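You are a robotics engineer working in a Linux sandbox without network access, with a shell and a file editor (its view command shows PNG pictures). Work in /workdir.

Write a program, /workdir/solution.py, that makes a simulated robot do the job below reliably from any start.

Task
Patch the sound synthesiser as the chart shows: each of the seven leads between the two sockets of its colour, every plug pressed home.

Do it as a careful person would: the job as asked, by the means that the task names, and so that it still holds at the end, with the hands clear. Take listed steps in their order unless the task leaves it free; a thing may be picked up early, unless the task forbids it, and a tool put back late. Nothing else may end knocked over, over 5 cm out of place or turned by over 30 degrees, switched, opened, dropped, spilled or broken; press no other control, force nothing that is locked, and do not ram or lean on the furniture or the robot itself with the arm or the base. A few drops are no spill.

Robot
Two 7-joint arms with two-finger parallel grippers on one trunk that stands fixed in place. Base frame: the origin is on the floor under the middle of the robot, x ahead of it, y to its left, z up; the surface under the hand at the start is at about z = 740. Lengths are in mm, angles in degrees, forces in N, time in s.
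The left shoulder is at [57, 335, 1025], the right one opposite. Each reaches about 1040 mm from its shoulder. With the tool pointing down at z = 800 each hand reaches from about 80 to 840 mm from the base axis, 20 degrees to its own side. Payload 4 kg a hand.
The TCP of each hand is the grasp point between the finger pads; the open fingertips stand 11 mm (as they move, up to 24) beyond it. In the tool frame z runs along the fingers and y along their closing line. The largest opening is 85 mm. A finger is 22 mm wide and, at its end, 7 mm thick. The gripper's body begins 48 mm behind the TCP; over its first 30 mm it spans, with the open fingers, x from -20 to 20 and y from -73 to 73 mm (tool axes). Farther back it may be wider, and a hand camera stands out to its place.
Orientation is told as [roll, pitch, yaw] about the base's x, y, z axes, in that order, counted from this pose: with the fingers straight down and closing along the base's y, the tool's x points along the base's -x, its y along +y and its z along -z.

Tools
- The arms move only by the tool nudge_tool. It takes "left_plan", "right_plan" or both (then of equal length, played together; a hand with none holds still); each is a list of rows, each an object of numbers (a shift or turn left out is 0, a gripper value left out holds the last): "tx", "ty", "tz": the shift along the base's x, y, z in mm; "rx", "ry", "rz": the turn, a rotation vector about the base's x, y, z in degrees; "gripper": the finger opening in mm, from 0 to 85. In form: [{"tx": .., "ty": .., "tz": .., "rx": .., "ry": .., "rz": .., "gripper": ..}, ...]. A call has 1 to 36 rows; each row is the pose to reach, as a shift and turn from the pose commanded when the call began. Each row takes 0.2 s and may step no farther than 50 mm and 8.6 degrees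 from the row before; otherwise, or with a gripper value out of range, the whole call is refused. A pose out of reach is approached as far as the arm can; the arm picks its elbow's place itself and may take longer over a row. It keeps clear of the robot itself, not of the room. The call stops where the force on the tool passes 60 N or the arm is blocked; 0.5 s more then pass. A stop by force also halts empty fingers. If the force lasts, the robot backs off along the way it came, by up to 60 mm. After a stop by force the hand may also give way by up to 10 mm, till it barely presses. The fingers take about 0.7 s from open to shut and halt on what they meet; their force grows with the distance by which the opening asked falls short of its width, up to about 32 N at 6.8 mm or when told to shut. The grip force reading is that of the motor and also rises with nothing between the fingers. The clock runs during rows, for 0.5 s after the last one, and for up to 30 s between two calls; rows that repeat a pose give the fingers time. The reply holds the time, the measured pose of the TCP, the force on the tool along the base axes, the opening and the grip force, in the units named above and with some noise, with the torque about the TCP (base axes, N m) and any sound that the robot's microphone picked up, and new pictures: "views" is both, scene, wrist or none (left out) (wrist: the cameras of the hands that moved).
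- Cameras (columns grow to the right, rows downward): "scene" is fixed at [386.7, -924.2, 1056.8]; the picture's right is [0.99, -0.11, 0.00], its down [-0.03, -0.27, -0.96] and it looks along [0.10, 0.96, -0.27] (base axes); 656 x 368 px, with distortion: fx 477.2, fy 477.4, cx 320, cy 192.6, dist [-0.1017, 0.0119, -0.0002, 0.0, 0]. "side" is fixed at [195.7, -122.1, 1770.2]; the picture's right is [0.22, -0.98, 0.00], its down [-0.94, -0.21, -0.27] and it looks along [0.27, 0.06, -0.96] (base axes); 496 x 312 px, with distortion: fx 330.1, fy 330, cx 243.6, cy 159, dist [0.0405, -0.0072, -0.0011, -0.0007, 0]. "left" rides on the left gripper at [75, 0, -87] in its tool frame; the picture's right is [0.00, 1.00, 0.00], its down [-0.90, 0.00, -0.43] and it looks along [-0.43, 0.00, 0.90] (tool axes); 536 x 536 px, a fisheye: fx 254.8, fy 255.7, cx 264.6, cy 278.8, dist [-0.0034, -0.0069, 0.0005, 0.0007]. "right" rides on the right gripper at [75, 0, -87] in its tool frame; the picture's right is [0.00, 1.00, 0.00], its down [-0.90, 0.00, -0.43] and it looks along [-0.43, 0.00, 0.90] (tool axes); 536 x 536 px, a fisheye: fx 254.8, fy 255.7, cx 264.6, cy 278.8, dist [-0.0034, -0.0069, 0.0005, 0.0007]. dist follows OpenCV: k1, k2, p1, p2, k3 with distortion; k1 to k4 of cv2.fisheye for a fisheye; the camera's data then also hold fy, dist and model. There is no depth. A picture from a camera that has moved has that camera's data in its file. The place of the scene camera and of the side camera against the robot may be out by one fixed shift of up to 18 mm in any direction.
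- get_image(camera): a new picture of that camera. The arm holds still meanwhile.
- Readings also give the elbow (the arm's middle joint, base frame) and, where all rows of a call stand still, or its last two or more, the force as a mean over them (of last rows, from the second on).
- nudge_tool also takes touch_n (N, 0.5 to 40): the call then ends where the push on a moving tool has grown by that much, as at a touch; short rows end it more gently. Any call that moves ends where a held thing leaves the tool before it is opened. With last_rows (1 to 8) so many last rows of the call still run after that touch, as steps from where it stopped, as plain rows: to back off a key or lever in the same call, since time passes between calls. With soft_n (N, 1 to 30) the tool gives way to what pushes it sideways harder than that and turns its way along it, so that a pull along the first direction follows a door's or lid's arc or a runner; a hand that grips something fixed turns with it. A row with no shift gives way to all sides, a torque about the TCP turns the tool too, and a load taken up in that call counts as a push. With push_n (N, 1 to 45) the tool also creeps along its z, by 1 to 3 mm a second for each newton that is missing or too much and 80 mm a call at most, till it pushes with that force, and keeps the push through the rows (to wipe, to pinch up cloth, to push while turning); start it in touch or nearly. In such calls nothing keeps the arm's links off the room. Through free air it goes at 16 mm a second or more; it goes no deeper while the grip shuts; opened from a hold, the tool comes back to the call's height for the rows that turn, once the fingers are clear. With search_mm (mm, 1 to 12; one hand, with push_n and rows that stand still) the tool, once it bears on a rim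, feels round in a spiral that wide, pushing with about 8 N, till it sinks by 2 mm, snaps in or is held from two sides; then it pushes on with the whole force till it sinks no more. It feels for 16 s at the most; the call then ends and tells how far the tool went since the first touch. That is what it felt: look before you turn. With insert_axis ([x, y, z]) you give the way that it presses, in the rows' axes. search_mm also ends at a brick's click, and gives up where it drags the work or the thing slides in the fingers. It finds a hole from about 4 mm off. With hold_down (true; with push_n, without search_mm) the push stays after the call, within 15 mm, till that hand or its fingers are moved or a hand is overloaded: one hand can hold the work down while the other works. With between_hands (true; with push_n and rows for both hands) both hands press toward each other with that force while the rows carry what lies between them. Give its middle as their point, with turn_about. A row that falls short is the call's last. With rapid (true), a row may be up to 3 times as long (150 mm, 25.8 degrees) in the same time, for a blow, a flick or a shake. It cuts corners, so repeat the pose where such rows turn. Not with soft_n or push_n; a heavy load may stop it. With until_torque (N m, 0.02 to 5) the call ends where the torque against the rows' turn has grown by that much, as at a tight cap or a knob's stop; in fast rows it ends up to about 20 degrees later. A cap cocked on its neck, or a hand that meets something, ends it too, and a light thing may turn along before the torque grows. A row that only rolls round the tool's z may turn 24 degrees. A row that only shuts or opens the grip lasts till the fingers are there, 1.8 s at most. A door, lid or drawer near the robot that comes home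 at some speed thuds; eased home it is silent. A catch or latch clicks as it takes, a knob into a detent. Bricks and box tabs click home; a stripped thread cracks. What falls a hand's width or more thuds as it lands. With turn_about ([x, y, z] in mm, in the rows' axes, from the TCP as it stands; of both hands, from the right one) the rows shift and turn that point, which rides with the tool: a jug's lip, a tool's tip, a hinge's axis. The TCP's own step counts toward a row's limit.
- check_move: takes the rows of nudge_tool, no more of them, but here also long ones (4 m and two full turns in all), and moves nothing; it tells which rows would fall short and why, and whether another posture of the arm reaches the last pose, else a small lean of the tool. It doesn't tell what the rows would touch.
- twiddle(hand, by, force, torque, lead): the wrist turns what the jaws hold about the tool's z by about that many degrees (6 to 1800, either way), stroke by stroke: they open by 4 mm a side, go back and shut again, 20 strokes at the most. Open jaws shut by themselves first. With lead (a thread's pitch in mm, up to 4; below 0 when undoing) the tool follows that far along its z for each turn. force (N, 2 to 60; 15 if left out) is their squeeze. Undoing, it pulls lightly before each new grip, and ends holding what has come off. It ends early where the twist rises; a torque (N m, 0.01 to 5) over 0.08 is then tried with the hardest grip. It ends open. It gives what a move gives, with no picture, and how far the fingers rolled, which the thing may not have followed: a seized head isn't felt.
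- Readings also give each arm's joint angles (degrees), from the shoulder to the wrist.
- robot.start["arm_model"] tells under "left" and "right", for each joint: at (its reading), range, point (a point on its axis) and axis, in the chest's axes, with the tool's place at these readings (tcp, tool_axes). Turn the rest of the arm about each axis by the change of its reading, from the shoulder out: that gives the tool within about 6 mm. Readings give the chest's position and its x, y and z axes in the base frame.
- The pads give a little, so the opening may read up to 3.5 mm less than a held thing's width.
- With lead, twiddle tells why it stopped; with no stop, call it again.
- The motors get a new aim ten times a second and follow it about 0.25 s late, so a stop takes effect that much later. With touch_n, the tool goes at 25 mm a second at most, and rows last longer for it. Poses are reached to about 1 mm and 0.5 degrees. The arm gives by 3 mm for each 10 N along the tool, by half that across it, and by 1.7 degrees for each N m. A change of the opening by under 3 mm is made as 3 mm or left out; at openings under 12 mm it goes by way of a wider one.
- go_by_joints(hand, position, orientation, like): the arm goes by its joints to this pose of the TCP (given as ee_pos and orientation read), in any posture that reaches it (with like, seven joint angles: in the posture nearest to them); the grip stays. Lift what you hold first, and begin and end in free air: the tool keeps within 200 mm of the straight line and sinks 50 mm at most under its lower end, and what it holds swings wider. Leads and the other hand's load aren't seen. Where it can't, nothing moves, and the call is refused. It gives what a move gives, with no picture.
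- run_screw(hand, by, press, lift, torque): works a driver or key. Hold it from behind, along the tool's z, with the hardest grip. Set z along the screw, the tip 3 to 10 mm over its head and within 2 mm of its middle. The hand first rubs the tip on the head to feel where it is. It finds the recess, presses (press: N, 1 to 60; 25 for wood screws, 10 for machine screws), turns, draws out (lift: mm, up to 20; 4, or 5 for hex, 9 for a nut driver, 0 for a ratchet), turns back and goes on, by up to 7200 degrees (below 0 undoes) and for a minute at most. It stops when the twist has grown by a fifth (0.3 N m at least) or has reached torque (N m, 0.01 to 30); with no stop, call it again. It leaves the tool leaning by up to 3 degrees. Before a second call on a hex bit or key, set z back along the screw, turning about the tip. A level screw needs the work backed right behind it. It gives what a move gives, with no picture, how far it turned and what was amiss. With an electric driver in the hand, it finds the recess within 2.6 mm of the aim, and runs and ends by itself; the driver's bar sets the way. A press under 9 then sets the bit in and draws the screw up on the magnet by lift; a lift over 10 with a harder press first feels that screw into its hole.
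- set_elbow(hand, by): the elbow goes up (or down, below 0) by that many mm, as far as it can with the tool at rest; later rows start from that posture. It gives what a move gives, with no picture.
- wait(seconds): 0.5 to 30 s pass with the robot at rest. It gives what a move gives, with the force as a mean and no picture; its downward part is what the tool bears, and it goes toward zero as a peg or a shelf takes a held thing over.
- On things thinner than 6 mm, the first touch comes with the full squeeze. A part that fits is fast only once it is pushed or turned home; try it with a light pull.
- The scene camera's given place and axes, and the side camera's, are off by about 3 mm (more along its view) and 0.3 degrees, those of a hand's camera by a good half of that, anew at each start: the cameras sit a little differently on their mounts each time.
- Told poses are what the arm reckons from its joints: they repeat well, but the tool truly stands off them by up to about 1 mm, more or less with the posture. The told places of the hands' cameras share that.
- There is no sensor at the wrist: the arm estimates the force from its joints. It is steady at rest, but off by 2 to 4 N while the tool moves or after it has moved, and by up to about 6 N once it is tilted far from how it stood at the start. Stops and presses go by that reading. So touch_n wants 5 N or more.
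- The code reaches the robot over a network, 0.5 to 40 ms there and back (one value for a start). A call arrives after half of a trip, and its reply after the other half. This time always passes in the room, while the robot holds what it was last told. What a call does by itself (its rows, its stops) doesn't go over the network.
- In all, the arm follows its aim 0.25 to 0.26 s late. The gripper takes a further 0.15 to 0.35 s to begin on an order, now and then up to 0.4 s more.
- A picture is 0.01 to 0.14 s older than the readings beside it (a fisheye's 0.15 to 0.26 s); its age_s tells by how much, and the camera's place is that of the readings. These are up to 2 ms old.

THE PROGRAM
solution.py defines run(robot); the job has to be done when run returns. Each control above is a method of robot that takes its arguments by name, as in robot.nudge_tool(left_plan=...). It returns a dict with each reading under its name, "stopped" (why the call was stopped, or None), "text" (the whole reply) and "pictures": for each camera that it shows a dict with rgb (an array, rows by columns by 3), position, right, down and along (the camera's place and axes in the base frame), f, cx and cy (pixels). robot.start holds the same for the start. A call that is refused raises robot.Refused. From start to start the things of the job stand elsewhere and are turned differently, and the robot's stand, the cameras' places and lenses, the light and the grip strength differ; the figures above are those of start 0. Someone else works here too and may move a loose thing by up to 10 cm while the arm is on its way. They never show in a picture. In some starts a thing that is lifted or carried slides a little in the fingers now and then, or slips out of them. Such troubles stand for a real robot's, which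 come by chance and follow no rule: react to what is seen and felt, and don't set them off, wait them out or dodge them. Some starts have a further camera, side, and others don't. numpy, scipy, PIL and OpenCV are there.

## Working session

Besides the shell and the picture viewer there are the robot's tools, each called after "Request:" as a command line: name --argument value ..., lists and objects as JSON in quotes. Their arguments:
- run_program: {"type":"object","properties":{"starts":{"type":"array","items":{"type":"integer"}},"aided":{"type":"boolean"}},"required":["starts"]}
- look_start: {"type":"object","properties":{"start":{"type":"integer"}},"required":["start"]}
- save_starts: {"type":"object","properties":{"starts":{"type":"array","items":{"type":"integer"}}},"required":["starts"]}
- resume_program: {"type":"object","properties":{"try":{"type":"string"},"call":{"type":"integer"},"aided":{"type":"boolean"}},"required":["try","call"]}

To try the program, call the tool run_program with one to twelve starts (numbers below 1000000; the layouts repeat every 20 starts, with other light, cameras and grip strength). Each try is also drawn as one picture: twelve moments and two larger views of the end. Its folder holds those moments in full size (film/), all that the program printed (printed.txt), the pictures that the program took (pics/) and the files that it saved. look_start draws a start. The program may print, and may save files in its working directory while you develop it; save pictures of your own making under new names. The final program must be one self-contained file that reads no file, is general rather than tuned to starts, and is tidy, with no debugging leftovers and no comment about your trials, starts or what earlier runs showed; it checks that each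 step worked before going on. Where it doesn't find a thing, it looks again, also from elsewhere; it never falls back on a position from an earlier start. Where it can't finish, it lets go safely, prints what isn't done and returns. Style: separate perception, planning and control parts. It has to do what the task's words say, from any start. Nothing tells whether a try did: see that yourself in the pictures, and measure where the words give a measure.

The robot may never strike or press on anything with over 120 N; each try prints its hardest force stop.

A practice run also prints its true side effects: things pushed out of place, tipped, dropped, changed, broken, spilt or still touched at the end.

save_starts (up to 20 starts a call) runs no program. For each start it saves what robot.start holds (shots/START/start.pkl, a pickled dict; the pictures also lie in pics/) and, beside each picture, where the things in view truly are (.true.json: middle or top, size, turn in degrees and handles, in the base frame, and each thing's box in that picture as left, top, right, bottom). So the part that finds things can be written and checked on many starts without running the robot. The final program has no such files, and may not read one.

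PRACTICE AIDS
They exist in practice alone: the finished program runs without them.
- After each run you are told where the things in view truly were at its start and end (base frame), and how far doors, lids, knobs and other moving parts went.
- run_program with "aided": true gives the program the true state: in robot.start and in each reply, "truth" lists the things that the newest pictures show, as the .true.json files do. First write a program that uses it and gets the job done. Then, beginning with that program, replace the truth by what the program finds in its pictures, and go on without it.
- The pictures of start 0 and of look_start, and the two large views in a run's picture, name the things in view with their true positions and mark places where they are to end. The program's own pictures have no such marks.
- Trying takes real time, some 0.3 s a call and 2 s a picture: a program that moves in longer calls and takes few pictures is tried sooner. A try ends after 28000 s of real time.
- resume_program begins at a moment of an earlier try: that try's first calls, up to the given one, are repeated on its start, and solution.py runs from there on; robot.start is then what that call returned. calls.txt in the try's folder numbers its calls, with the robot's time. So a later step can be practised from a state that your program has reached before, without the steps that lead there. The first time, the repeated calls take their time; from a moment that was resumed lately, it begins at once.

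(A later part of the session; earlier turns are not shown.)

View /workdir/runs/014_start7/film.png

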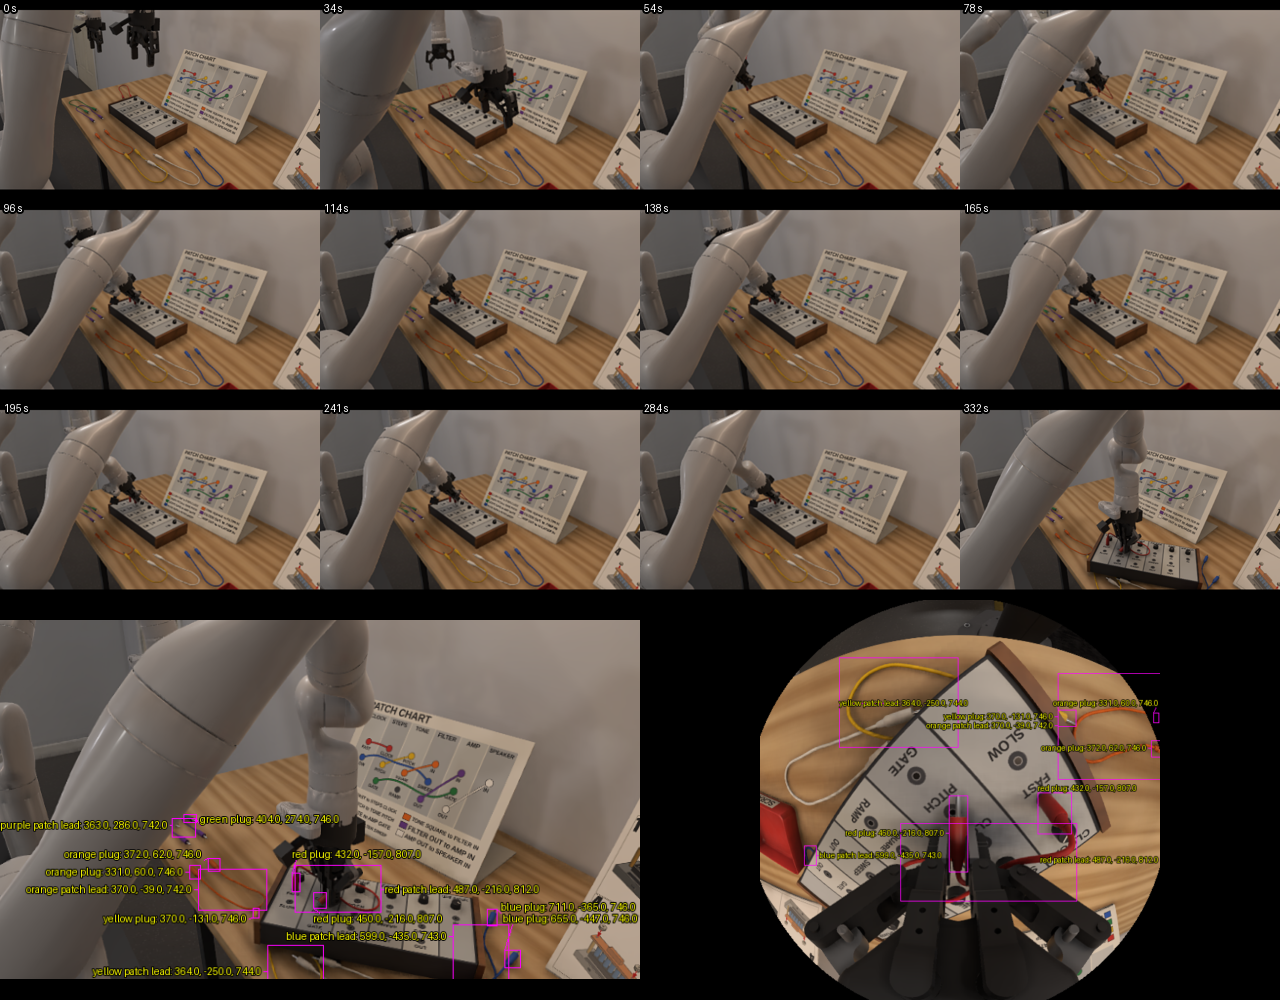

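```bash
cd /workdir; wc -l src/*.py dev/*.py; cat src/h_job.py
```

```text
   131 src/a_head.py
   151 src/b_view.py
   104 src/c_panel.py
    98 src/d_colour.py
   188 src/e_plugs.py
   353 src/f_plan.py
   126 src/g_control.py
   370 src/h_job.py
    40 dev/base.py
    37 dev/cam.py
    65 dev/debug.py
    19 dev/e1.py
    28 dev/e2.py
    17 dev/e3.py
    13 dev/e4.py
    18 dev/e5.py
    12 dev/e6.py
    22 dev/e7.py
    24 dev/e8.py
    18 dev/e9.py
     8 dev/g1.py
     8 dev/g2.py
    38 dev/k1.py
    13 dev/k2.py
    28 dev/kin.py
    20 dev/lay.py
    73 dev/mock.py
    54 dev/off.py
    11 dev/swing.py
     8 dev/two.py
  2095 total


# ======================================================================================
# The job
# ======================================================================================

MOST_STEPS = 30
HOME_HEIGHT = 2.5
ENTERED, STANDING = 2.5, 6.5


class Job:
    """Takes stock of hands and sockets, and does the next thing that a lead needs."""

    def __init__(self, robot):
        self.arms, self.room = Arms(robot), Room()
        chest = np.array(robot.start["chest position"], float)
        self.reaches = {hand: Reach(hand, robot.start["arm_model"][hand], chest) for hand in HANDS}
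        self.grips = dict.fromkeys(HANDS)
        self.makeshift = set()
        self.patch = {}

    def go(self, ends, then=(), **options):
        """Take the hands to their ends through free air, in postures that can follow the way."""
        arms = self.arms
        legs = route(self.room, self.reaches, arms.poses(), ends) + list(then)
        steps = arms.steps(legs)[len(arms.steps(legs[:1])) - 1:]
        for hand in ends:
            posture = self.reaches[hand].better_posture(arms.joints(hand), [step[hand] for step in steps])
            if posture is not None:
                arms.move(legs[:1])
                arms.take_posture(hand, posture)
        arms.move(legs, **options)

    # ---- Looking round ----

    def find_synthesiser(self):
        arms = self.arms
        pictures = {hand: arms.robot.start["pictures"][hand] for hand in HANDS}
        for hand in HANDS:
            arms.mounts[hand] = camera_mount([arms.view(hand, pictures[hand])])
        views = [arms.view(hand, pictures[hand]) for hand in HANDS]
        for x in (480.0, 600.0, 400.0, None):
            panel, quality = max((find_panel(view, (520.0, -50.0), 220.0, np.arange(-40.0, 41.0, 2.5)) for view in views),
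                                 key=lambda fit: fit[1])
            if quality > 0.6:
                self.room.panel = panel
                return
            if x is not None:
                arms.move([{hand: Pose(np.array([x, SIDE[hand] * 150.0, 1040.0]), TOOL_DOWN) for hand in HANDS}], rest=1)
                views = [arms.look(hand) for hand in HANDS]
        raise Setback("the synthesiser wasn't found")

    def panel_in(self, view):
        """The panel as a view has it; the room follows if the synthesiser has been moved."""
        known = self.room.panel
        panel, quality = fit_panel(view, known)
        if quality < 0.6:
            panel, quality = find_panel(view, known.p, 120.0, bearing(known.R[:, 0]) + np.arange(-20.0, 21.0, 2.5))
        if quality < 0.6:
            raise Setback("the panel isn't to be seen")
        if known.gap(panel)[0] > 4.0 or known.gap(panel)[1] > 1.5:
            self.room.panel = panel_pose(panel.p[0], panel.p[1], known.p[2], bearing(panel.R[:, 0]))
        return panel

    def study_chart(self):
        for attempt in range(5):
            hand = HANDS[attempt % 2]
            self.go({hand: chart_view(self.room, hand, attempt), OTHER[hand]: park_pose(OTHER[hand])}, rest=1)
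            view = self.arms.look(hand)
            chart = find_chart(view, self.room.panel)
            patch = read_chart(view, chart)
            if patch:
                self.room.chart, self.patch = chart, patch
                return
        raise Setback("the chart couldn't be read")

    def survey(self, colours):
        """Look over the table, from more places if need be, till these leads are found."""
        room = self.room
        room.lying.update({colour: [] for colour in colours})
        for poses in zip(*[survey_poses(room, hand) for hand in HANDS]):
            self.go({hand: self.reaches[hand].leaned(pose) for hand, pose in zip(HANDS, poses)},
                    openings=dict.fromkeys(HANDS, WIDE), rest=1)
            for view in map(self.arms.look, HANDS):
                for colour in colours:
                    found = lying_plugs(view, colour, view.position, 320.0)[:2]
                    if sum(plug.score for plug in found) > sum(plug.score for plug in room.lying[colour]):
                        room.lying[colour] = found
            if all(room.lying[colour] for colour in colours):
                return

    # ---- Taking plugs ----

    def close_on(self, hand, plug):
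        """Shut the fingers on a plug, or open them again and report that it isn't there."""
        opening = self.arms.width(hand)
        width = self.arms.grip(hand, 0.0)
        if not 9.5 < width < 12.8:
            self.arms.grip(hand, opening)
            self.arms.move([{hand: self.arms.pose(hand).backed(60.0)}])
            raise Setback(f"the {hand} fingers shut to {width:.1f} mm, not on a plug")
        held = plug.seen_from(self.arms.pose(hand))
        self.grips[hand] = Plug(held.shoulder * [1.0, 0.0, 1.0], unit(held.axis * [1.0, 0.0, 1.0]))

    def forget_grip(self, hand):
        self.grips[hand] = None
        self.makeshift.discard(hand)

    def let_go(self, hand, opening, back):
        self.arms.grip(hand, opening)
        self.forget_grip(hand)
        self.arms.move([{hand: self.arms.pose(hand).backed(back)}], step=25.0, rest=1)

    def pick_up(self, colour):
        """Take one of a lying lead's plugs from above and lift the lead off the table."""
        arms, room = self.arms, self.room
        if not room.lying.get(colour):
            self.survey([colour])
        plugs = room.lying.pop(colour)
        choice = choose_pick(room, self.reaches, plugs, [0.0] * len(plugs))
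        if not choice:
            raise Setback("no plug of the lead lies within reach")
        hand, reach = choice.hand, self.reaches[choice.hand]
        self.go({hand: look_down_pose(room, reach, hand, choice.pose), OTHER[hand]: park_pose(OTHER[hand])},
                openings={hand: WIDE}, rest=1)
        view = arms.look(hand)
        plugs = lying_plugs(view, colour, choice.plug.middle, 170.0)[:2]
        choice = choose_pick(room, self.reaches, plugs, [200.0 * clutter_beside(view, colour, plug) for plug in plugs], [hand])
        if not choice:
            raise Setback("the lead isn't where it was")
        self.go({hand: reach.leaned(choice.pose.backed(SAFE_Z - choice.pose.p[2]))}, [{hand: choice.pose.backed(40.0)}],
                openings={hand: TABLE_OPENING}, rest=1)
        plugs = lying_plugs(arms.look(hand), colour, choice.plug.middle, 16.0)[:1]
        choice = choose_pick(room, self.reaches, plugs, [0.0], [hand])
        if not choice or choice.pose.gap(arms.pose(hand))[1] > 25.0:
            raise Setback("the plug isn't where it was")
        arms.move([{hand: choice.pose.backed(13.0)}], step=15.0)
        arms.move([{hand: choice.pose}], step=3.0, touch=9.0)
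        if arms.pose(hand).p[2] > choice.pose.p[2] + 4.0:
            arms.move([{hand: choice.pose.backed(60.0)}])
            raise Setback("the fingers came down on something")
        self.close_on(hand, choice.plug)
        arms.move([{hand: reach.leaned(choice.pose.shifted(height * Z))} for height in (110.0, 250.0)], step=30.0)

    def present(self, holder):
        """Let the lead hang from one hand, with the other ready to look; that one lets go of any plug."""
        receiver = OTHER[holder]
        spot = hang_spot(self.room, receiver)
        ends = {holder: hang_pose(holder, self.grips[holder], spot)}
        if self.grips[receiver]:
            yaw = -SIDE[receiver] * 45.0
            self.go({**ends, receiver: upright(UPRIGHT_GRIP, spot - 35.0 * heading(yaw) + 40.0 * Z, yaw)})
            self.let_go(receiver, WIDE, 50.0)
        self.go({**ends, receiver: side_look(receiver, spot)}, openings={receiver: WIDE}, rest=11)
        return spot

    def hand_over(self, colour, holder):
        """Let the other hand take the plug that hangs from this one."""
        arms, receiver = self.arms, OTHER[holder]
        spot = self.present(holder)
        for attempt in range(1, 4):
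            aside = arms.look(receiver)
            plug = hanging_plug([aside], colour, spot, 90.0 + 20.0 * attempt)
            if plug:
                break
            self.go({receiver: side_look(receiver, spot, attempt)}, rest=3)
        else:
            self.put_down()
            raise Setback("no plug hangs from the lead")
        arms.move([{receiver: front_look(receiver, plug.middle)}], rest=1)
        plug = hanging_plug([aside, arms.look(receiver)], colour, plug.middle, 80.0)
        if not plug:
            raise Setback("the hanging plug doesn't keep still")
        grasp = air_grasp(self.reaches[receiver], plug, arms.pose(holder))
        arms.move([{receiver: grasp.backed(45.0)}, {receiver: grasp}], openings={receiver: HANDOVER_OPENING}, step=18.0)
        self.close_on(receiver, plug)

    def put_down(self):
        """Lay whatever the hands hold on the table beside the synthesiser, and draw back."""
        for hand in HANDS:
            if self.grips[hand] and self.grips[OTHER[hand]]:
                self.let_go(hand, WIDE, 60.0)
            elif self.grips[hand]:
                spot = self.room.panel.world((-90.0, SIDE[hand] * 250.0, 0.0))
                above = Pose(np.array([spot[0] + 60.0, spot[1], 1130.0]), attitude(0.0, -15.0))
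                self.go({hand: above, OTHER[hand]: park_pose(OTHER[hand])},
                        [{hand: Pose(np.array([spot[0], spot[1], self.room.table_z + 55.0]), TOOL_DOWN)}])
                self.let_go(hand, HANDOVER_OPENING, 120.0)

    # ---- At the sockets ----

    def aside(self, hand, socket, yaw):
        """Where a hand waits while the other works at a socket."""
        grip = self.grips[hand]
        return {hand: waiting_pose(self.room, self.reaches[hand], grip, socket, yaw) if grip else park_pose(hand)}

    def aim(self, colour, hand, socket):
        """Look past the held plug at its socket. Gives the socket's place as this hand's camera has it."""
        view = self.arms.look(hand)
        panel = self.panel_in(view)
        grip = held_plug(view, colour, self.grips[hand])
        if grip.score < HELD_MATCH or not fit_to_insert(grip):
            self.makeshift.add(hand)
            raise Setback("the plug has shifted in the fingers")
        self.grips[hand] = grip
        return view.on_level(view.project(panel.world(socket_place(socket))), self.room.panel.p[2])

    def enter(self, colour, hand, socket, yaw):
        """Feel the pin into its socket. A pin that lands on the panel shows where the tip truly is."""
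        arms = self.arms
        for _ in range(4):
            mouth = self.aim(colour, hand, socket)
            grip = self.grips[hand]
            level = upright(grip, mouth + PIN * Z, yaw)
            arms.settle(hand, level.shifted(3.5 * Z))
            arms.move([{hand: arms.pose(hand).shifted(-15.0 * Z)}], step=1.7, touch=10.0)
            depth = level.p[2] - arms.pose(hand).p[2]
            if depth > ENTERED:
                return level, False
            tool = arms.pose(hand)
            sight = unit(grip.tip - arms.mounts[hand])
            self.grips[hand] = Plug(grip.shoulder + sight * np.clip(depth / (tool.R @ sight)[2], -5.0, 5.0), grip.axis)
            arms.move([{hand: tool.shifted(5.0 * Z)}], rest=1)
        arms.move([{hand: tool}], step=1.7, touch=6.0)
        return level, True

    def plug_in(self, colour, hand, socket):
        """Put the plug that a hand holds into a socket and press it home."""
        arms, room = self.arms, self.room
        yaw = socket_yaw(room, self.reaches[hand], self.grips[hand], socket)
        hover = upright(self.grips[hand], room.socket(socket) + (PIN + 6.0) * Z, yaw)
        self.go({hand: hover, **self.aside(OTHER[hand], socket, yaw)}, rest=1)
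        level, must_search = self.enter(colour, hand, socket, yaw)
        reached, snapped = arms.press(hand, 20.0, search=4.0 if must_search else None)
        if not snapped and level.p[2] - reached.p[2] < STANDING:
            arms.move([{hand: hover}])
            raise Setback("the pin didn't go into its socket")
        if not snapped:
            arms.press(hand, 26.0)
        room.seated[socket] = colour
        self.let_go(hand, SOCKET_OPENING, 50.0)
        self.see_home(hand, socket)

    def see_home(self, hand, socket):
        """From just behind a socket: check that its plug is home, and press it again if it stands proud."""
        for force in (22.0, 26.0, 30.0, None):
            height = self.plug_height(hand, socket)
            if height < HOME_HEIGHT:
                return
            if force:
                self.take_standing(hand, socket, height)
                self.arms.press(hand, force)
                self.let_go(hand, SOCKET_OPENING, 50.0)
        raise Setback("a plug doesn't go home")

    def plug_height(self, hand, socket):
        view = self.arms.look(hand)
        height, match = standing_plug(view, self.room.seated[socket], self.panel_in(view), socket)
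        if match < SEATED_MATCH:
            del self.room.seated[socket]
            raise Setback("a plug isn't in its socket")
        return height

    def face_socket(self, hand, socket):
        """Bring an empty hand to just behind the plug in a socket."""
        yaw = socket_yaw(self.room, self.reaches[hand], UPRIGHT_GRIP, socket)
        grasp = upright(UPRIGHT_GRIP, self.room.socket(socket), yaw)
        self.go({hand: grasp.backed(100.0), **self.aside(OTHER[hand], socket, yaw)}, [{hand: grasp.backed(50.0)}],
                openings={hand: SOCKET_OPENING}, rest=1)

    def take_standing(self, hand, socket, height):
        plug = Plug(self.room.socket(socket) + height * Z, -Z)
        grasp = upright(UPRIGHT_GRIP, plug.shoulder, tool_yaw(hand, self.arms.pose(hand).R))
        self.arms.move([{hand: grasp.backed(20.0)}], step=15.0)
        self.arms.move([{hand: grasp}], step=4.0, touch=12.0)
        self.close_on(hand, plug)

    def unplug(self, hand, socket):
        """Pull a plug out again, so that the lead can be taken afresh."""
        self.face_socket(hand, socket)
        self.take_standing(hand, socket, self.plug_height(hand, socket))
        del self.room.seated[socket]
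        pose = self.arms.pose(hand)
        self.arms.move([{hand: pose.shifted(30.0 * Z)}], step=8.0)
        self.arms.move([{hand: pose.shifted((100.0 if self.grips[OTHER[hand]] else 300.0) * Z)}], step=25.0)

    # ---- Lead by lead ----

    def take_stock(self):
        """Note plugs that have slipped out of the fingers, or so far that only the cord is held."""
        for hand in HANDS:
            if self.grips[hand] and self.arms.width(hand) < 2.0:
                self.forget_grip(hand)
            elif self.grips[hand] and not 9.5 < self.arms.width(hand) < 12.8:
                self.makeshift.add(hand)

    def next_step(self, colour):
        """Do the one thing that the lead needs next."""
        self.take_stock()
        sockets = dict(zip(HANDS, sorted(self.patch[colour])))
        filled = [hand for hand in HANDS if sockets[hand] in self.room.seated]
        holders = [hand for hand in HANDS if self.grips[hand]]
        ready = [hand for hand in holders if hand not in self.makeshift and fit_to_insert(self.grips[hand])]
        if len(ready) + len(filled) == 2:
            self.plug_in(colour, ready[0], sockets[ready[0]])
        elif filled:
            self.unplug(OTHER[holders[0]] if holders else filled[0], sockets[filled[0]])
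        elif holders:
            self.hand_over(colour, (ready or holders)[0])
        else:
            self.pick_up(colour)

    def patched(self, colour):
        return all(socket in self.room.seated for socket in self.patch[colour])

    def patch_lead(self, colour):
        for _ in range(MOST_STEPS):
            if self.patched(colour):
                return
            try:
                self.next_step(colour)
            except Setback as setback:
                print(f"{colour} lead: {setback}")
        self.put_down()

    def inspect(self):
        """Look at every plug again. Gives whether all are still in and home."""
        room = self.room
        self.go({hand: inspection_pose(room, hand) for hand in HANDS}, openings=dict.fromkeys(HANDS, WIDE), rest=1)
        views = [(view, self.panel_in(view)) for view in map(self.arms.look, HANDS)]
        all_home = True
        for socket, colour in list(room.seated.items()):
            height, match = max((standing_plug(view, colour, panel, socket) for view, panel in views), key=lambda fit: fit[1])
            if match < SEATED_MATCH or height >= HOME_HEIGHT:
                hand = "left" if socket_place(socket)[1] > 0 else "right"
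                try:
                    self.face_socket(hand, socket)
                    self.see_home(hand, socket)
                except Setback as setback:
                    print(f"{colour} lead: {setback}")
                    all_home = False
        return all_home

    def do(self):
        self.find_synthesiser()
        self.study_chart()
        self.survey(list(self.patch))
        for _ in range(3):
            for colour in patch_order(self.patch):
                self.patch_lead(colour)
            if self.inspect() and all(map(self.patched, self.patch)):
                return

    def finish(self):
        if self.room.panel:
            self.take_stock()
            self.put_down()
            self.go({hand: park_pose(hand) for hand in HANDS})


def run(robot):
    job = Job(robot)
    for stage in (job.do, job.finish):
        try:
            stage()
        except Setback as setback:
            print(f"Stopped: {setback}")
    missing = [colour for colour in TINTS if colour not in job.patch or not job.patched(colour)]
    print("Not patched: " + ", ".join(missing) if missing else "All seven leads are patched.")
```

```bash
cd /workdir; cat src/a_head.py src/b_view.py src/e_plugs.py
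```

```text
"""Patch a desktop synthesiser as its chart shows.

One hand lifts a lead by a plug, the other takes the plug that hangs from it, and each hand
presses its plug into the socket that the chart names. Lengths are in mm, angles in degrees.

Parts: geometry, perception, planning, control, and the job itself.
"""
import itertools
from dataclasses import dataclass, field

import cv2
import numpy as np
from scipy import ndimage, optimize
from scipy.spatial.transform import Rotation

# ======================================================================================
# Geometry
# ======================================================================================

X, Y, Z = np.eye(3)
TOOL_DOWN = np.diag([-1.0, 1.0, -1.0])
HANDS = ("left", "right")
SIDE = {"left": 1.0, "right": -1.0}
OTHER = {"left": "right", "right": "left"}

TABLE_Z = 740.0
PANEL_HEIGHT = 45.0
COLUMN_PITCH, ROW_PITCH = 54.0, 34.0
SOCKETS = [(c, r) for c, rows in enumerate((2, 3, 3, 3, 3, 1)) for r in range(rows)]
CASE_FRONT, CASE_BACK, CASE_HALF_WIDTH = -62.0, 100.0, 175.0

PIN, BARREL, RELIEF = 14.0, 26.0, 8.0
PIN_RADIUS, BARREL_RADIUS, CORD_RADIUS = 1.75, 5.5, 1.9
CORD_LENGTH = 300.0

FINGER_TIP, FINGER_HALF_WIDTH = 24.0, 11.0
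CAMERA_IN_TOOL = np.array([75.0, 0.0, -87.0])


def unit(v):
    v = np.asarray(v, float)
    return v / np.maximum(np.linalg.norm(v, axis=-1, keepdims=True), 1e-9)


def turn(axis, degrees):
    return Rotation.from_rotvec(unit(axis) * np.radians(degrees)).as_matrix()


def heading(degrees):
    return np.array([np.cos(np.radians(degrees)), np.sin(np.radians(degrees)), 0.0])


def bearing(v):
    return float(np.degrees(np.arctan2(v[1], v[0])))


def wrap(degrees):
    return (degrees + 180.0) % 360.0 - 180.0


def angle_between(a, b):
    return float(np.degrees(np.arccos(np.clip(unit(a) @ unit(b), -1.0, 1.0))))


def attitude(yaw, pitch):
    """Tool axes: pitch below 0 points the fingers along the yaw, with the camera underneath."""
    return turn(Z, yaw) @ turn(Y, pitch) @ TOOL_DOWN


@dataclass
class Pose:
    p: np.ndarray
    R: np.ndarray

    def world(self, local):
        return self.p + np.asarray(local, float) @ self.R.T

    def local(self, world):
        return (np.asarray(world, float) - self.p) @ self.R

    def shifted(self, by):
        return Pose(self.p + np.asarray(by, float), self.R)

    def backed(self, distance):
        return self.shifted(-distance * self.R[:, 2])

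    def blend(self, other, share):
        spin = Rotation.from_matrix(other.R @ self.R.T).as_rotvec()
        return Pose(self.p + share * (other.p - self.p),
                    Rotation.from_rotvec(share * spin).as_matrix() @ self.R)

    def gap(self, other):
        """Distance and angle to another pose."""
        return (float(np.linalg.norm(other.p - self.p)),
                float(np.degrees(Rotation.from_matrix(other.R @ self.R.T).magnitude())))


def placing(local, world, R):
    """The tool pose with axes R that puts a point of the tool on a point of the room."""
    return Pose(np.asarray(world, float) - R @ np.asarray(local, float), R)


def socket_place(socket):
    """A socket (column, row) in the panel's frame: x towards the knobs, y to the left."""
    return np.array([ROW_PITCH * (1 - socket[1]), COLUMN_PITCH * (2.5 - socket[0]), 0.0])


@dataclass
class Plug:
    """A plug by its shoulder (where the pin leaves the barrel) and the way its pin points."""
    shoulder: np.ndarray
    axis: np.ndarray
    score: float = 0.0

    def at(self, behind):
        return self.shoulder - behind * self.axis

    @property
    def tip(self):
        return self.at(-PIN)

    @property
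    def middle(self):
        return self.at(BARREL / 2)

    def seen_from(self, pose):
        return Plug(pose.local(self.shoulder), self.axis @ pose.R, self.score)

    def carried_by(self, pose):
        return Plug(pose.world(self.shoulder), pose.R @ self.axis, self.score)


# ======================================================================================
# Perception: cameras
# ======================================================================================

FIELD_OF_VIEW = 58.0


class View:
    """A picture from a hand's fisheye camera, with the pose of the tool that carried it."""

    def __init__(self, picture, tool, opening, mount=CAMERA_IN_TOOL):
        self.rgb = np.asarray(picture["rgb"], np.float32)
        self.tool, self.opening = tool, opening
        self.position = tool.world(mount)
        u, _, vt = np.linalg.svd(np.array([picture["right"], picture["down"], picture["along"]], float))
        self.axes = u @ vt
        self.focal = np.array([picture["f"], picture.get("fy", picture["f"])], float)
        self.centre = np.array([picture["cx"], picture["cy"]], float)
        self.dist = np.asarray(picture.get("dist", np.zeros(4)), float)
        self.log = np.log(cv2.GaussianBlur(self.rgb, (0, 0), 0.6) + 6.0)
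        self.light = self.log.mean(axis=2)
        self.maps = {}

    def _bend(self, angle):
        k, a = self.dist, angle * angle
        return 1 + a * (k[0] + a * (k[1] + a * (k[2] + a * k[3])))

    def project(self, points):
        q = (np.asarray(points, float) - self.position) @ self.axes.T
        radius = np.maximum(np.hypot(q[..., 0], q[..., 1]), 1e-9)
        angle = np.minimum(np.arctan2(radius, q[..., 2]), 1.5)
        return q[..., :2] * (angle * self._bend(angle) / radius)[..., None] * self.focal + self.centre

    def ray(self, pixels):
        flat = (np.asarray(pixels, float) - self.centre) / self.focal
        bent = np.maximum(np.linalg.norm(flat, axis=-1), 1e-9)
        angle = bent
        for _ in range(5):
            angle = bent / self._bend(angle)
        q = np.concatenate([flat * (np.sin(angle) / bent)[..., None], np.cos(angle)[..., None]], axis=-1)
        return q @ self.axes

    def on_level(self, pixels, z):
        ray = self.ray(pixels)
        return self.position + ray * ((z - self.position[2]) / np.minimum(ray[..., 2], -1e-3))[..., None]

    def sample(self, image, points):
        return pick(image, self.project(points))

    def in_field(self, points):
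        return unit(np.asarray(points, float) - self.position) @ self.axes[2] > np.cos(np.radians(FIELD_OF_VIEW))

    def behind_gripper(self, points):
        """Whether the line of sight to each point runs into the camera's own gripper."""
        eye = self.tool.local(self.position)
        way = self.tool.local(points) - eye
        half = self.opening / 2
        tip = finger_tip(self.opening)
        hidden = np.zeros(way.shape[:-1], bool)
        for x in (19.0, 11.0, 0.0, -11.0):
            share = (x - eye[0]) / np.minimum(way[..., 0], -1e-6)
            y, z = np.abs(eye[1] + share * way[..., 1]), eye[2] + share * way[..., 2]
            pad = (z < tip + 1) & (y > half - 0.5) & (y < half + 10 + 0.12 * (tip - z)) & (x < 12)
            links = (z < tip - 34) & (y > np.interp(z, [-50, tip - 40], [3, half - 1])) \
                & (y < np.interp(z, [-70, tip - 34], [80, half + 30]))
            hidden |= (share < 1) & (pad | links | ((z < -44) & (y < 80)))
        return hidden

    def sees(self, points):
        return self.in_field(points) & ~self.behind_gripper(points)


def finger_tip(opening):
    """How far the fingertips stand beyond the TCP."""
    return float(np.interp(opening, [0, 12, 25, 40, 55, 70, 85], [24.0, 24.0, 23.5, 22.0, 19.6, 16.0, 11.0]))


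def pick(image, pixels):
    """Bilinear samples of an image at pixel positions of any shape."""
    flat = np.asarray(pixels, np.float32).reshape(-1, 2)
    count, width = len(flat), 4096
    padded = np.zeros((-(-count // width) * width, 2), np.float32) if count > width else flat
    if count > width:
        padded[:count] = flat
    grid = padded.reshape(-1, min(width, len(padded)), 2)
    values = cv2.remap(image, grid, None, cv2.INTER_LINEAR, borderMode=cv2.BORDER_REPLICATE)
    return values.reshape((-1,) + image.shape[2:])[:count].reshape(np.shape(pixels)[:-1] + image.shape[2:])


def level_grid(centre, half_x, half_y, step, z):
    """Points of a level rectangle; rows run along x and columns along y."""
    xs = centre[0] + np.arange(-half_x, half_x + step / 2, step)
    ys = centre[1] + np.arange(-half_y, half_y + step / 2, step)
    gx, gy = np.meshgrid(xs, ys, indexing="ij")
    return np.stack([gx, gy, np.full_like(gx, z)], axis=-1)


def climb(score, start, steps, rounds=4, shrink=0.5):
    """Maximise a score that takes many parameter rows at once, by a shrinking pattern search."""
    best, steps = np.array(start, float), np.array(steps, float)
    if len(best) <= 4:
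        pattern = np.array(list(itertools.product((0, -1, 1), repeat=len(best))), float)
    else:
        every = np.array(list(itertools.product((0, -1, 1), repeat=len(best))), float)
        pattern = every[np.abs(every).sum(axis=1) <= 3]
    value = 0.0
    for _ in range(rounds):
        for _ in range(12):
            trials = best + pattern * steps
            values = score(trials)
            winner = int(np.argmax(values))
            best, value = trials[winner], float(values[winner])
            if winner == 0:
                break
        steps = steps * shrink
    return best, value


PAD_OUTLINE = np.array([[9.0, 50.76, 1.0], [9.0, 50.76, 10.8], [9.0, 42.5, 10.8],
                        [-10.33, 42.5, 10.7], [-10.33, 42.5, -12.0]])


def camera_mount(views):
    """Where the camera truly sits on its gripper, from the outline of the wide open fingertips."""
    shares = np.linspace(0.2, 0.8, 7)[:, None]
    points, ahead = [], []
    for a, b in zip(PAD_OUTLINE[:-1], PAD_OUTLINE[1:]):
        points.append(a + shares * (b - a))
        ahead.append(points[-1] + unit(b - a))
    mirror = np.array([1.0, -1.0, 1.0])
    points, ahead = np.vstack(points), np.vstack(ahead)
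    points, ahead = np.vstack([points, points * mirror]), np.vstack([ahead, ahead * mirror])
    outward = np.repeat([1.0, -1.0], len(points) // 2)[:, None]

    def contrast(offsets):
        total = np.zeros(len(offsets))
        for view in views:
            here = view.project(view.tool.world(points - offsets[:, None]))
            along = unit(view.project(view.tool.world(ahead - offsets[:, None])) - here)
            normal = outward * np.stack([-along[..., 1], along[..., 0]], axis=-1)
            grey = view.rgb.mean(axis=2)
            outside, inside = pick(grey, here + 0.9 * normal), pick(grey, here - 0.9 * normal)
            level = pick(grey, here + 3.0 * normal) + 10.0
            total += np.clip((outside - inside) / np.maximum(level, outside + 10.0), -0.1, 0.6).mean(axis=1)
        return total / len(views) - 0.0002 * (offsets ** 2).sum(axis=1)

    coarse = np.array(list(itertools.product(*[np.arange(-span, span + 0.1, 0.8) for span in (4.8, 4.8, 8.0)])))
    offset, _ = climb(contrast, coarse[np.argmax(contrast(coarse))], [0.4] * 3)
    return views[0].tool.local(views[0].position) + offset



# ======================================================================================
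# Perception: plugs
# ======================================================================================

def _outline():
    """Points of a plug's outline: distance behind the shoulder, radius, angle round the axis."""
    flanks = [(t, BARREL_RADIUS) for t in (1.5, 6.0, 10.5, 15.0, 19.5, 23.5)] + [(29.0, 3.5), (33.0, 2.6)]
    return np.array([(t, r, side) for t, r in flanks for side in (-1.0, 1.0)])


LYING_MATCH, HANGING_MATCH, HELD_MATCH, SEATED_MATCH = 0.77, 0.6, 0.45, 0.55
OUTLINE = _outline()
RIM_ANGLES = np.radians([38.0, 58.0, 122.0, 142.0])
STEP_ANGLES = np.radians([28.0, 152.0])


def outline_match(view, colour, shoulders, axes, blur=1.2):
    """How well plugs at these places (one a row) match the picture; about 1 for a clear match."""
    sight = shoulders - BARREL / 2 * axes - view.position
    reach = np.linalg.norm(sight, axis=1, keepdims=True)
    sight = sight / reach
    across = unit(np.cross(axes, sight))
    lengthwise = np.cross(sight, across)
    depthwise = np.cross(across, axes) * np.where((axes * sight).sum(axis=1, keepdims=True) > 0, -1.0, 1.0)
    shoulders, axes, across, lengthwise, depthwise = (v[:, None] for v in (shoulders, axes, across, lengthwise, depthwise))
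    gap = (blur * reach / view.focal[0])[:, None]

    def rim(angles, way):
        return BARREL_RADIUS * (np.cos(angles)[:, None] * across + way * np.sin(angles)[:, None] * depthwise)

    behind, radius, side = (OUTLINE[:, k, None] for k in range(3))
    edges = np.concatenate([shoulders - behind * axes + radius * side * across,
                            shoulders + rim(RIM_ANGLES, 1.0),
                            shoulders - (BARREL - 0.5) * axes + rim(STEP_ANGLES, -1.0)], axis=1)
    outward = np.concatenate([side * across,
                              np.repeat(lengthwise, len(RIM_ANGLES), axis=1),
                              unit(np.sign(np.cos(STEP_ANGLES))[:, None] * across - lengthwise)], axis=1)
    weights = np.r_[np.ones(len(OUTLINE)), np.full(len(RIM_ANGLES), 1.5), np.ones(len(STEP_ANGLES))]
    inner, outer = view.project(edges - gap * outward), view.project(edges + gap * outward)
    like = likeness(view, colour)
    coloured = pick(like, inner) - pick(like, outer)
    sharp = np.tanh(np.linalg.norm(pick(view.log, inner) - pick(view.log, outer), axis=-1) / 0.6)
    filled = view.sample(like, shoulders - np.array([[3.0], [9.0], [15.0], [21.0], [28.0], [35.0]]) * axes)

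    pin = shoulders + np.array([[5.0], [8.0], [11.0]]) * axes
    metal = view.sample(view.log, pin)
    pin_shows = np.minimum(*[np.linalg.norm(metal - view.sample(view.log, pin + s * (PIN_RADIUS + 1.5 * gap) * across), axis=-1)
                             for s in (-1.0, 1.0)])
    beside_pin = view.sample(like, np.concatenate([pin + s * 4.0 * across for s in (-1.0, 1.0)], axis=1))
    return ((0.45 * coloured + 0.3 * sharp) @ weights / weights.sum() + 0.3 * filled.mean(axis=1)
            + 0.08 * np.tanh(pin_shows / 0.4).mean(axis=1) - 0.15 * beside_pin.mean(axis=1))


def blobs(view, colour, points, size, count):
    """Indices into a grid of points where the colour is thickest, the thickest first."""
    like = view.sample(likeness(view, colour), points) * view.sees(points)
    thick = cv2.GaussianBlur(like, (0, 0), 0.6 * size) - cv2.GaussianBlur(like, (0, 0), 2.2 * size)
    peaks = np.argwhere((thick == ndimage.maximum_filter(thick, int(3 * size) | 1)) & (thick > 0.1))
    return [tuple(index) for index in peaks[np.argsort(-thick[tuple(peaks.T)])][:count]]


def _lying(params):
    """Shoulders and axes of plugs on the table, for rows of (x, y, yaw) of the barrel's middle."""
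    yaw = np.radians(params[:, 2])
    axes = np.stack([np.cos(yaw), np.sin(yaw), np.zeros_like(yaw)], axis=1)
    middles = np.c_[params[:, :2], np.full(len(params), TABLE_Z + BARREL_RADIUS)]
    return middles + BARREL / 2 * axes, axes


def lying_plugs(view, colour, around, reach):
    """Plugs of a colour that lie on the table near a point, the clearest first."""
    step = 2.0
    grid = level_grid(around, reach, reach, step, TABLE_Z + BARREL_RADIUS)
    nudges = np.array([(along * heading(yaw)[0], along * heading(yaw)[1], yaw)
                       for yaw in range(0, 360, 12) for along in (-6, -3, 0, 3, 6, 9)], float)
    found = []
    for index in blobs(view, colour, grid, BARREL_RADIUS / step, 14):
        trials = np.r_[grid[index][:2], 0.0] + nudges
        rough = outline_match(view, colour, *_lying(trials), blur=2.0)
        fits = []
        for half in (trials[:, 2] < 180, trials[:, 2] >= 180):
            start = trials[half][np.argmax(rough[half])]
            fits.append(climb(lambda params: outline_match(view, colour, *_lying(params)), start, [1.5, 1.5, 5.0], rounds=3))
        best, score = max(fits, key=lambda fit: fit[1])
        shoulders, axes = _lying(best[None])
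        plug = Plug(shoulders[0], axes[0], score)
        sideways = 12.0 * np.cross(Z, plug.axis)
        flanks = np.array([plug.at(behind) for behind in np.linspace(-10.0, 36.0, 12)])
        if score > LYING_MATCH and woodenness(view, np.array([flanks + sideways, flanks - sideways])) > 0.3:
            found.append(plug)
    found.sort(key=lambda plug: -plug.score)
    return [plug for k, plug in enumerate(found)
            if all(np.linalg.norm(plug.middle - better.middle) > 10.0 for better in found[:k])]


def clutter_beside(view, colour, plug):
    """How much of other leads lies where the fingers would come down on a lying plug."""
    sideways = np.cross(Z, plug.axis)
    points = np.array([plug.at(behind) + offset * sideways - 3.0 * Z
                       for behind in np.arange(0.0, 27.0, 2.0) for offset in np.arange(-18.0, 18.1, 2.0)])
    others = np.max([view.sample(likeness(view, name), points) for name in TINTS if name != colour], axis=0)
    return float((others > 0.5).mean())


def _hanging(params):
    """Shoulders and axes of hanging plugs, for rows of the barrel's middle and two leans."""
    axes = unit(np.c_[np.tan(np.radians(params[:, 3:5])), -np.ones(len(params))])
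    return params[:, :3] + BARREL / 2 * axes, axes


def _fit_hanging(views, colour, start, height):
    def score(params, blur):
        match = np.mean([outline_match(view, colour, *_hanging(params), blur) for view in views], axis=0)
        doubt = 0.00002 * (params[:, 3:] ** 2).sum(axis=1) + 0.00006 * (params[:, 2] - height) ** 2
        return match - (doubt if len(views) == 1 else 0.05 * doubt)

    leans = np.array([(0, 0, 0, a, b) for a in range(-45, 46, 9) for b in range(-45, 46, 9)], float)
    best = np.array(start, float)
    for _ in range(2):
        trials = np.vstack([best, best * [1, 1, 1, 0, 0] + leans])
        best, _ = climb(lambda params: score(params, 2.2), trials[np.argmax(score(trials, 2.2))], [3.0, 3.0, 3.0, 6.0, 6.0], rounds=2)
    best, value = climb(lambda params: score(params, 1.2), best, [1.0, 1.0, 1.0, 2.5, 2.5], rounds=3)
    shoulders, axes = _hanging(best[None])
    return Plug(shoulders[0], axes[0], value)


def hanging_plug(views, colour, around, reach):
    """The plug that hangs near a point, as all these views have it; None if there is none."""
    view, step = views[-1], 2.0
    sight = unit(around - view.position)
    across = unit(np.cross(sight, Z))
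    flat = level_grid((0.0, 0.0), reach, reach, step, 0.0)
    screen = around + flat[..., :1] * across + flat[..., 1:2] * np.cross(across, sight)
    offsets = np.array([(depth, rise, lean) for depth in np.arange(-reach, reach + 1, 4.0)
                        for rise in (-9, -6, -3, 0, 3, 6) for lean in range(-36, 37, 12)], float)
    starts = []
    for index in blobs(view, colour, screen, BARREL_RADIUS / step, 12):
        middles = screen[index] + offsets[:, :1] * unit(screen[index] - view.position) + offsets[:, 1:2] * Z
        trials = np.c_[middles, offsets[:, 2:] * across[:2]]
        values = np.mean([outline_match(v, colour, *_hanging(trials), 2.0) for v in views], axis=0)
        values -= 0.08 * (np.linalg.norm(middles - around, axis=1) / reach) ** 2
        starts.append((values.max(), trials[np.argmax(values)]))
    starts.sort(key=lambda start: -start[0])
    fits = [_fit_hanging(views, colour, start, around[2]) for _, start in starts[:3]]
    best = max(fits, key=lambda plug: plug.score, default=None)
    return best if best and best.score > HANGING_MATCH else None


def held_plug(view, colour, guess):
    """A held plug's place in the tool's frame, as the hand's own camera has it.

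    The pads keep the plug in the tool's middle plane, and the camera lies in that plane too:
    it tells how far the plug has slid, and by foreshortening how it has turned, but no depth.
    """
    tool = view.tool

    def plugs(params):
        slant = np.radians(grip_slant(guess) + params[:, 1])
        axes = np.stack([np.sin(slant), np.zeros_like(slant), np.cos(slant)], axis=1)
        return guess.middle * [1.0, 0.0, 1.0] + (params[:, :1] + BARREL / 2) * axes + params[:, 2:] * Y, axes

    def match(params, blur):
        shoulders, axes = plugs(params)
        return outline_match(view, colour, tool.world(shoulders), axes @ tool.R.T, blur)

    def score(params, blur):
        return match(params, blur) - (params ** 2) @ [0.0004, 0.004, 0.01]

    trials = np.array(list(itertools.product(range(-12, 13), range(-12, 13, 4), [0])), float)
    best, _ = climb(lambda params: score(params, 1.2), trials[np.argmax(score(trials, 1.8))], [0.8, 2.0, 0.4])
    shoulders, axes = plugs(best[None])
    return Plug(shoulders[0], axes[0], float(match(best[None], 1.2)[0]))


def grip_slant(plug):
    """The angle from the tool's z to a held plug's pin, towards the camera."""
    return float(np.degrees(np.arctan2(plug.axis[0], plug.axis[2])))


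def standing_plug(view, colour, panel, socket):
    """How far a plug's shoulder stands above its socket, and how well such a plug matches."""
    rows = np.array(list(itertools.product(np.arange(-1.0, 13.0, 0.5), (-3, 0, 3), (-3, 0, 3))), float)
    axes = unit(np.c_[np.tan(np.radians(rows[:, 1:])), -np.ones(len(rows))])
    shoulders = panel.world(socket_place(socket)) - rows[:, :1] * axes
    values = outline_match(view, colour, shoulders, axes)
    return float(rows[np.argmax(values), 0]), float(values.max())
```

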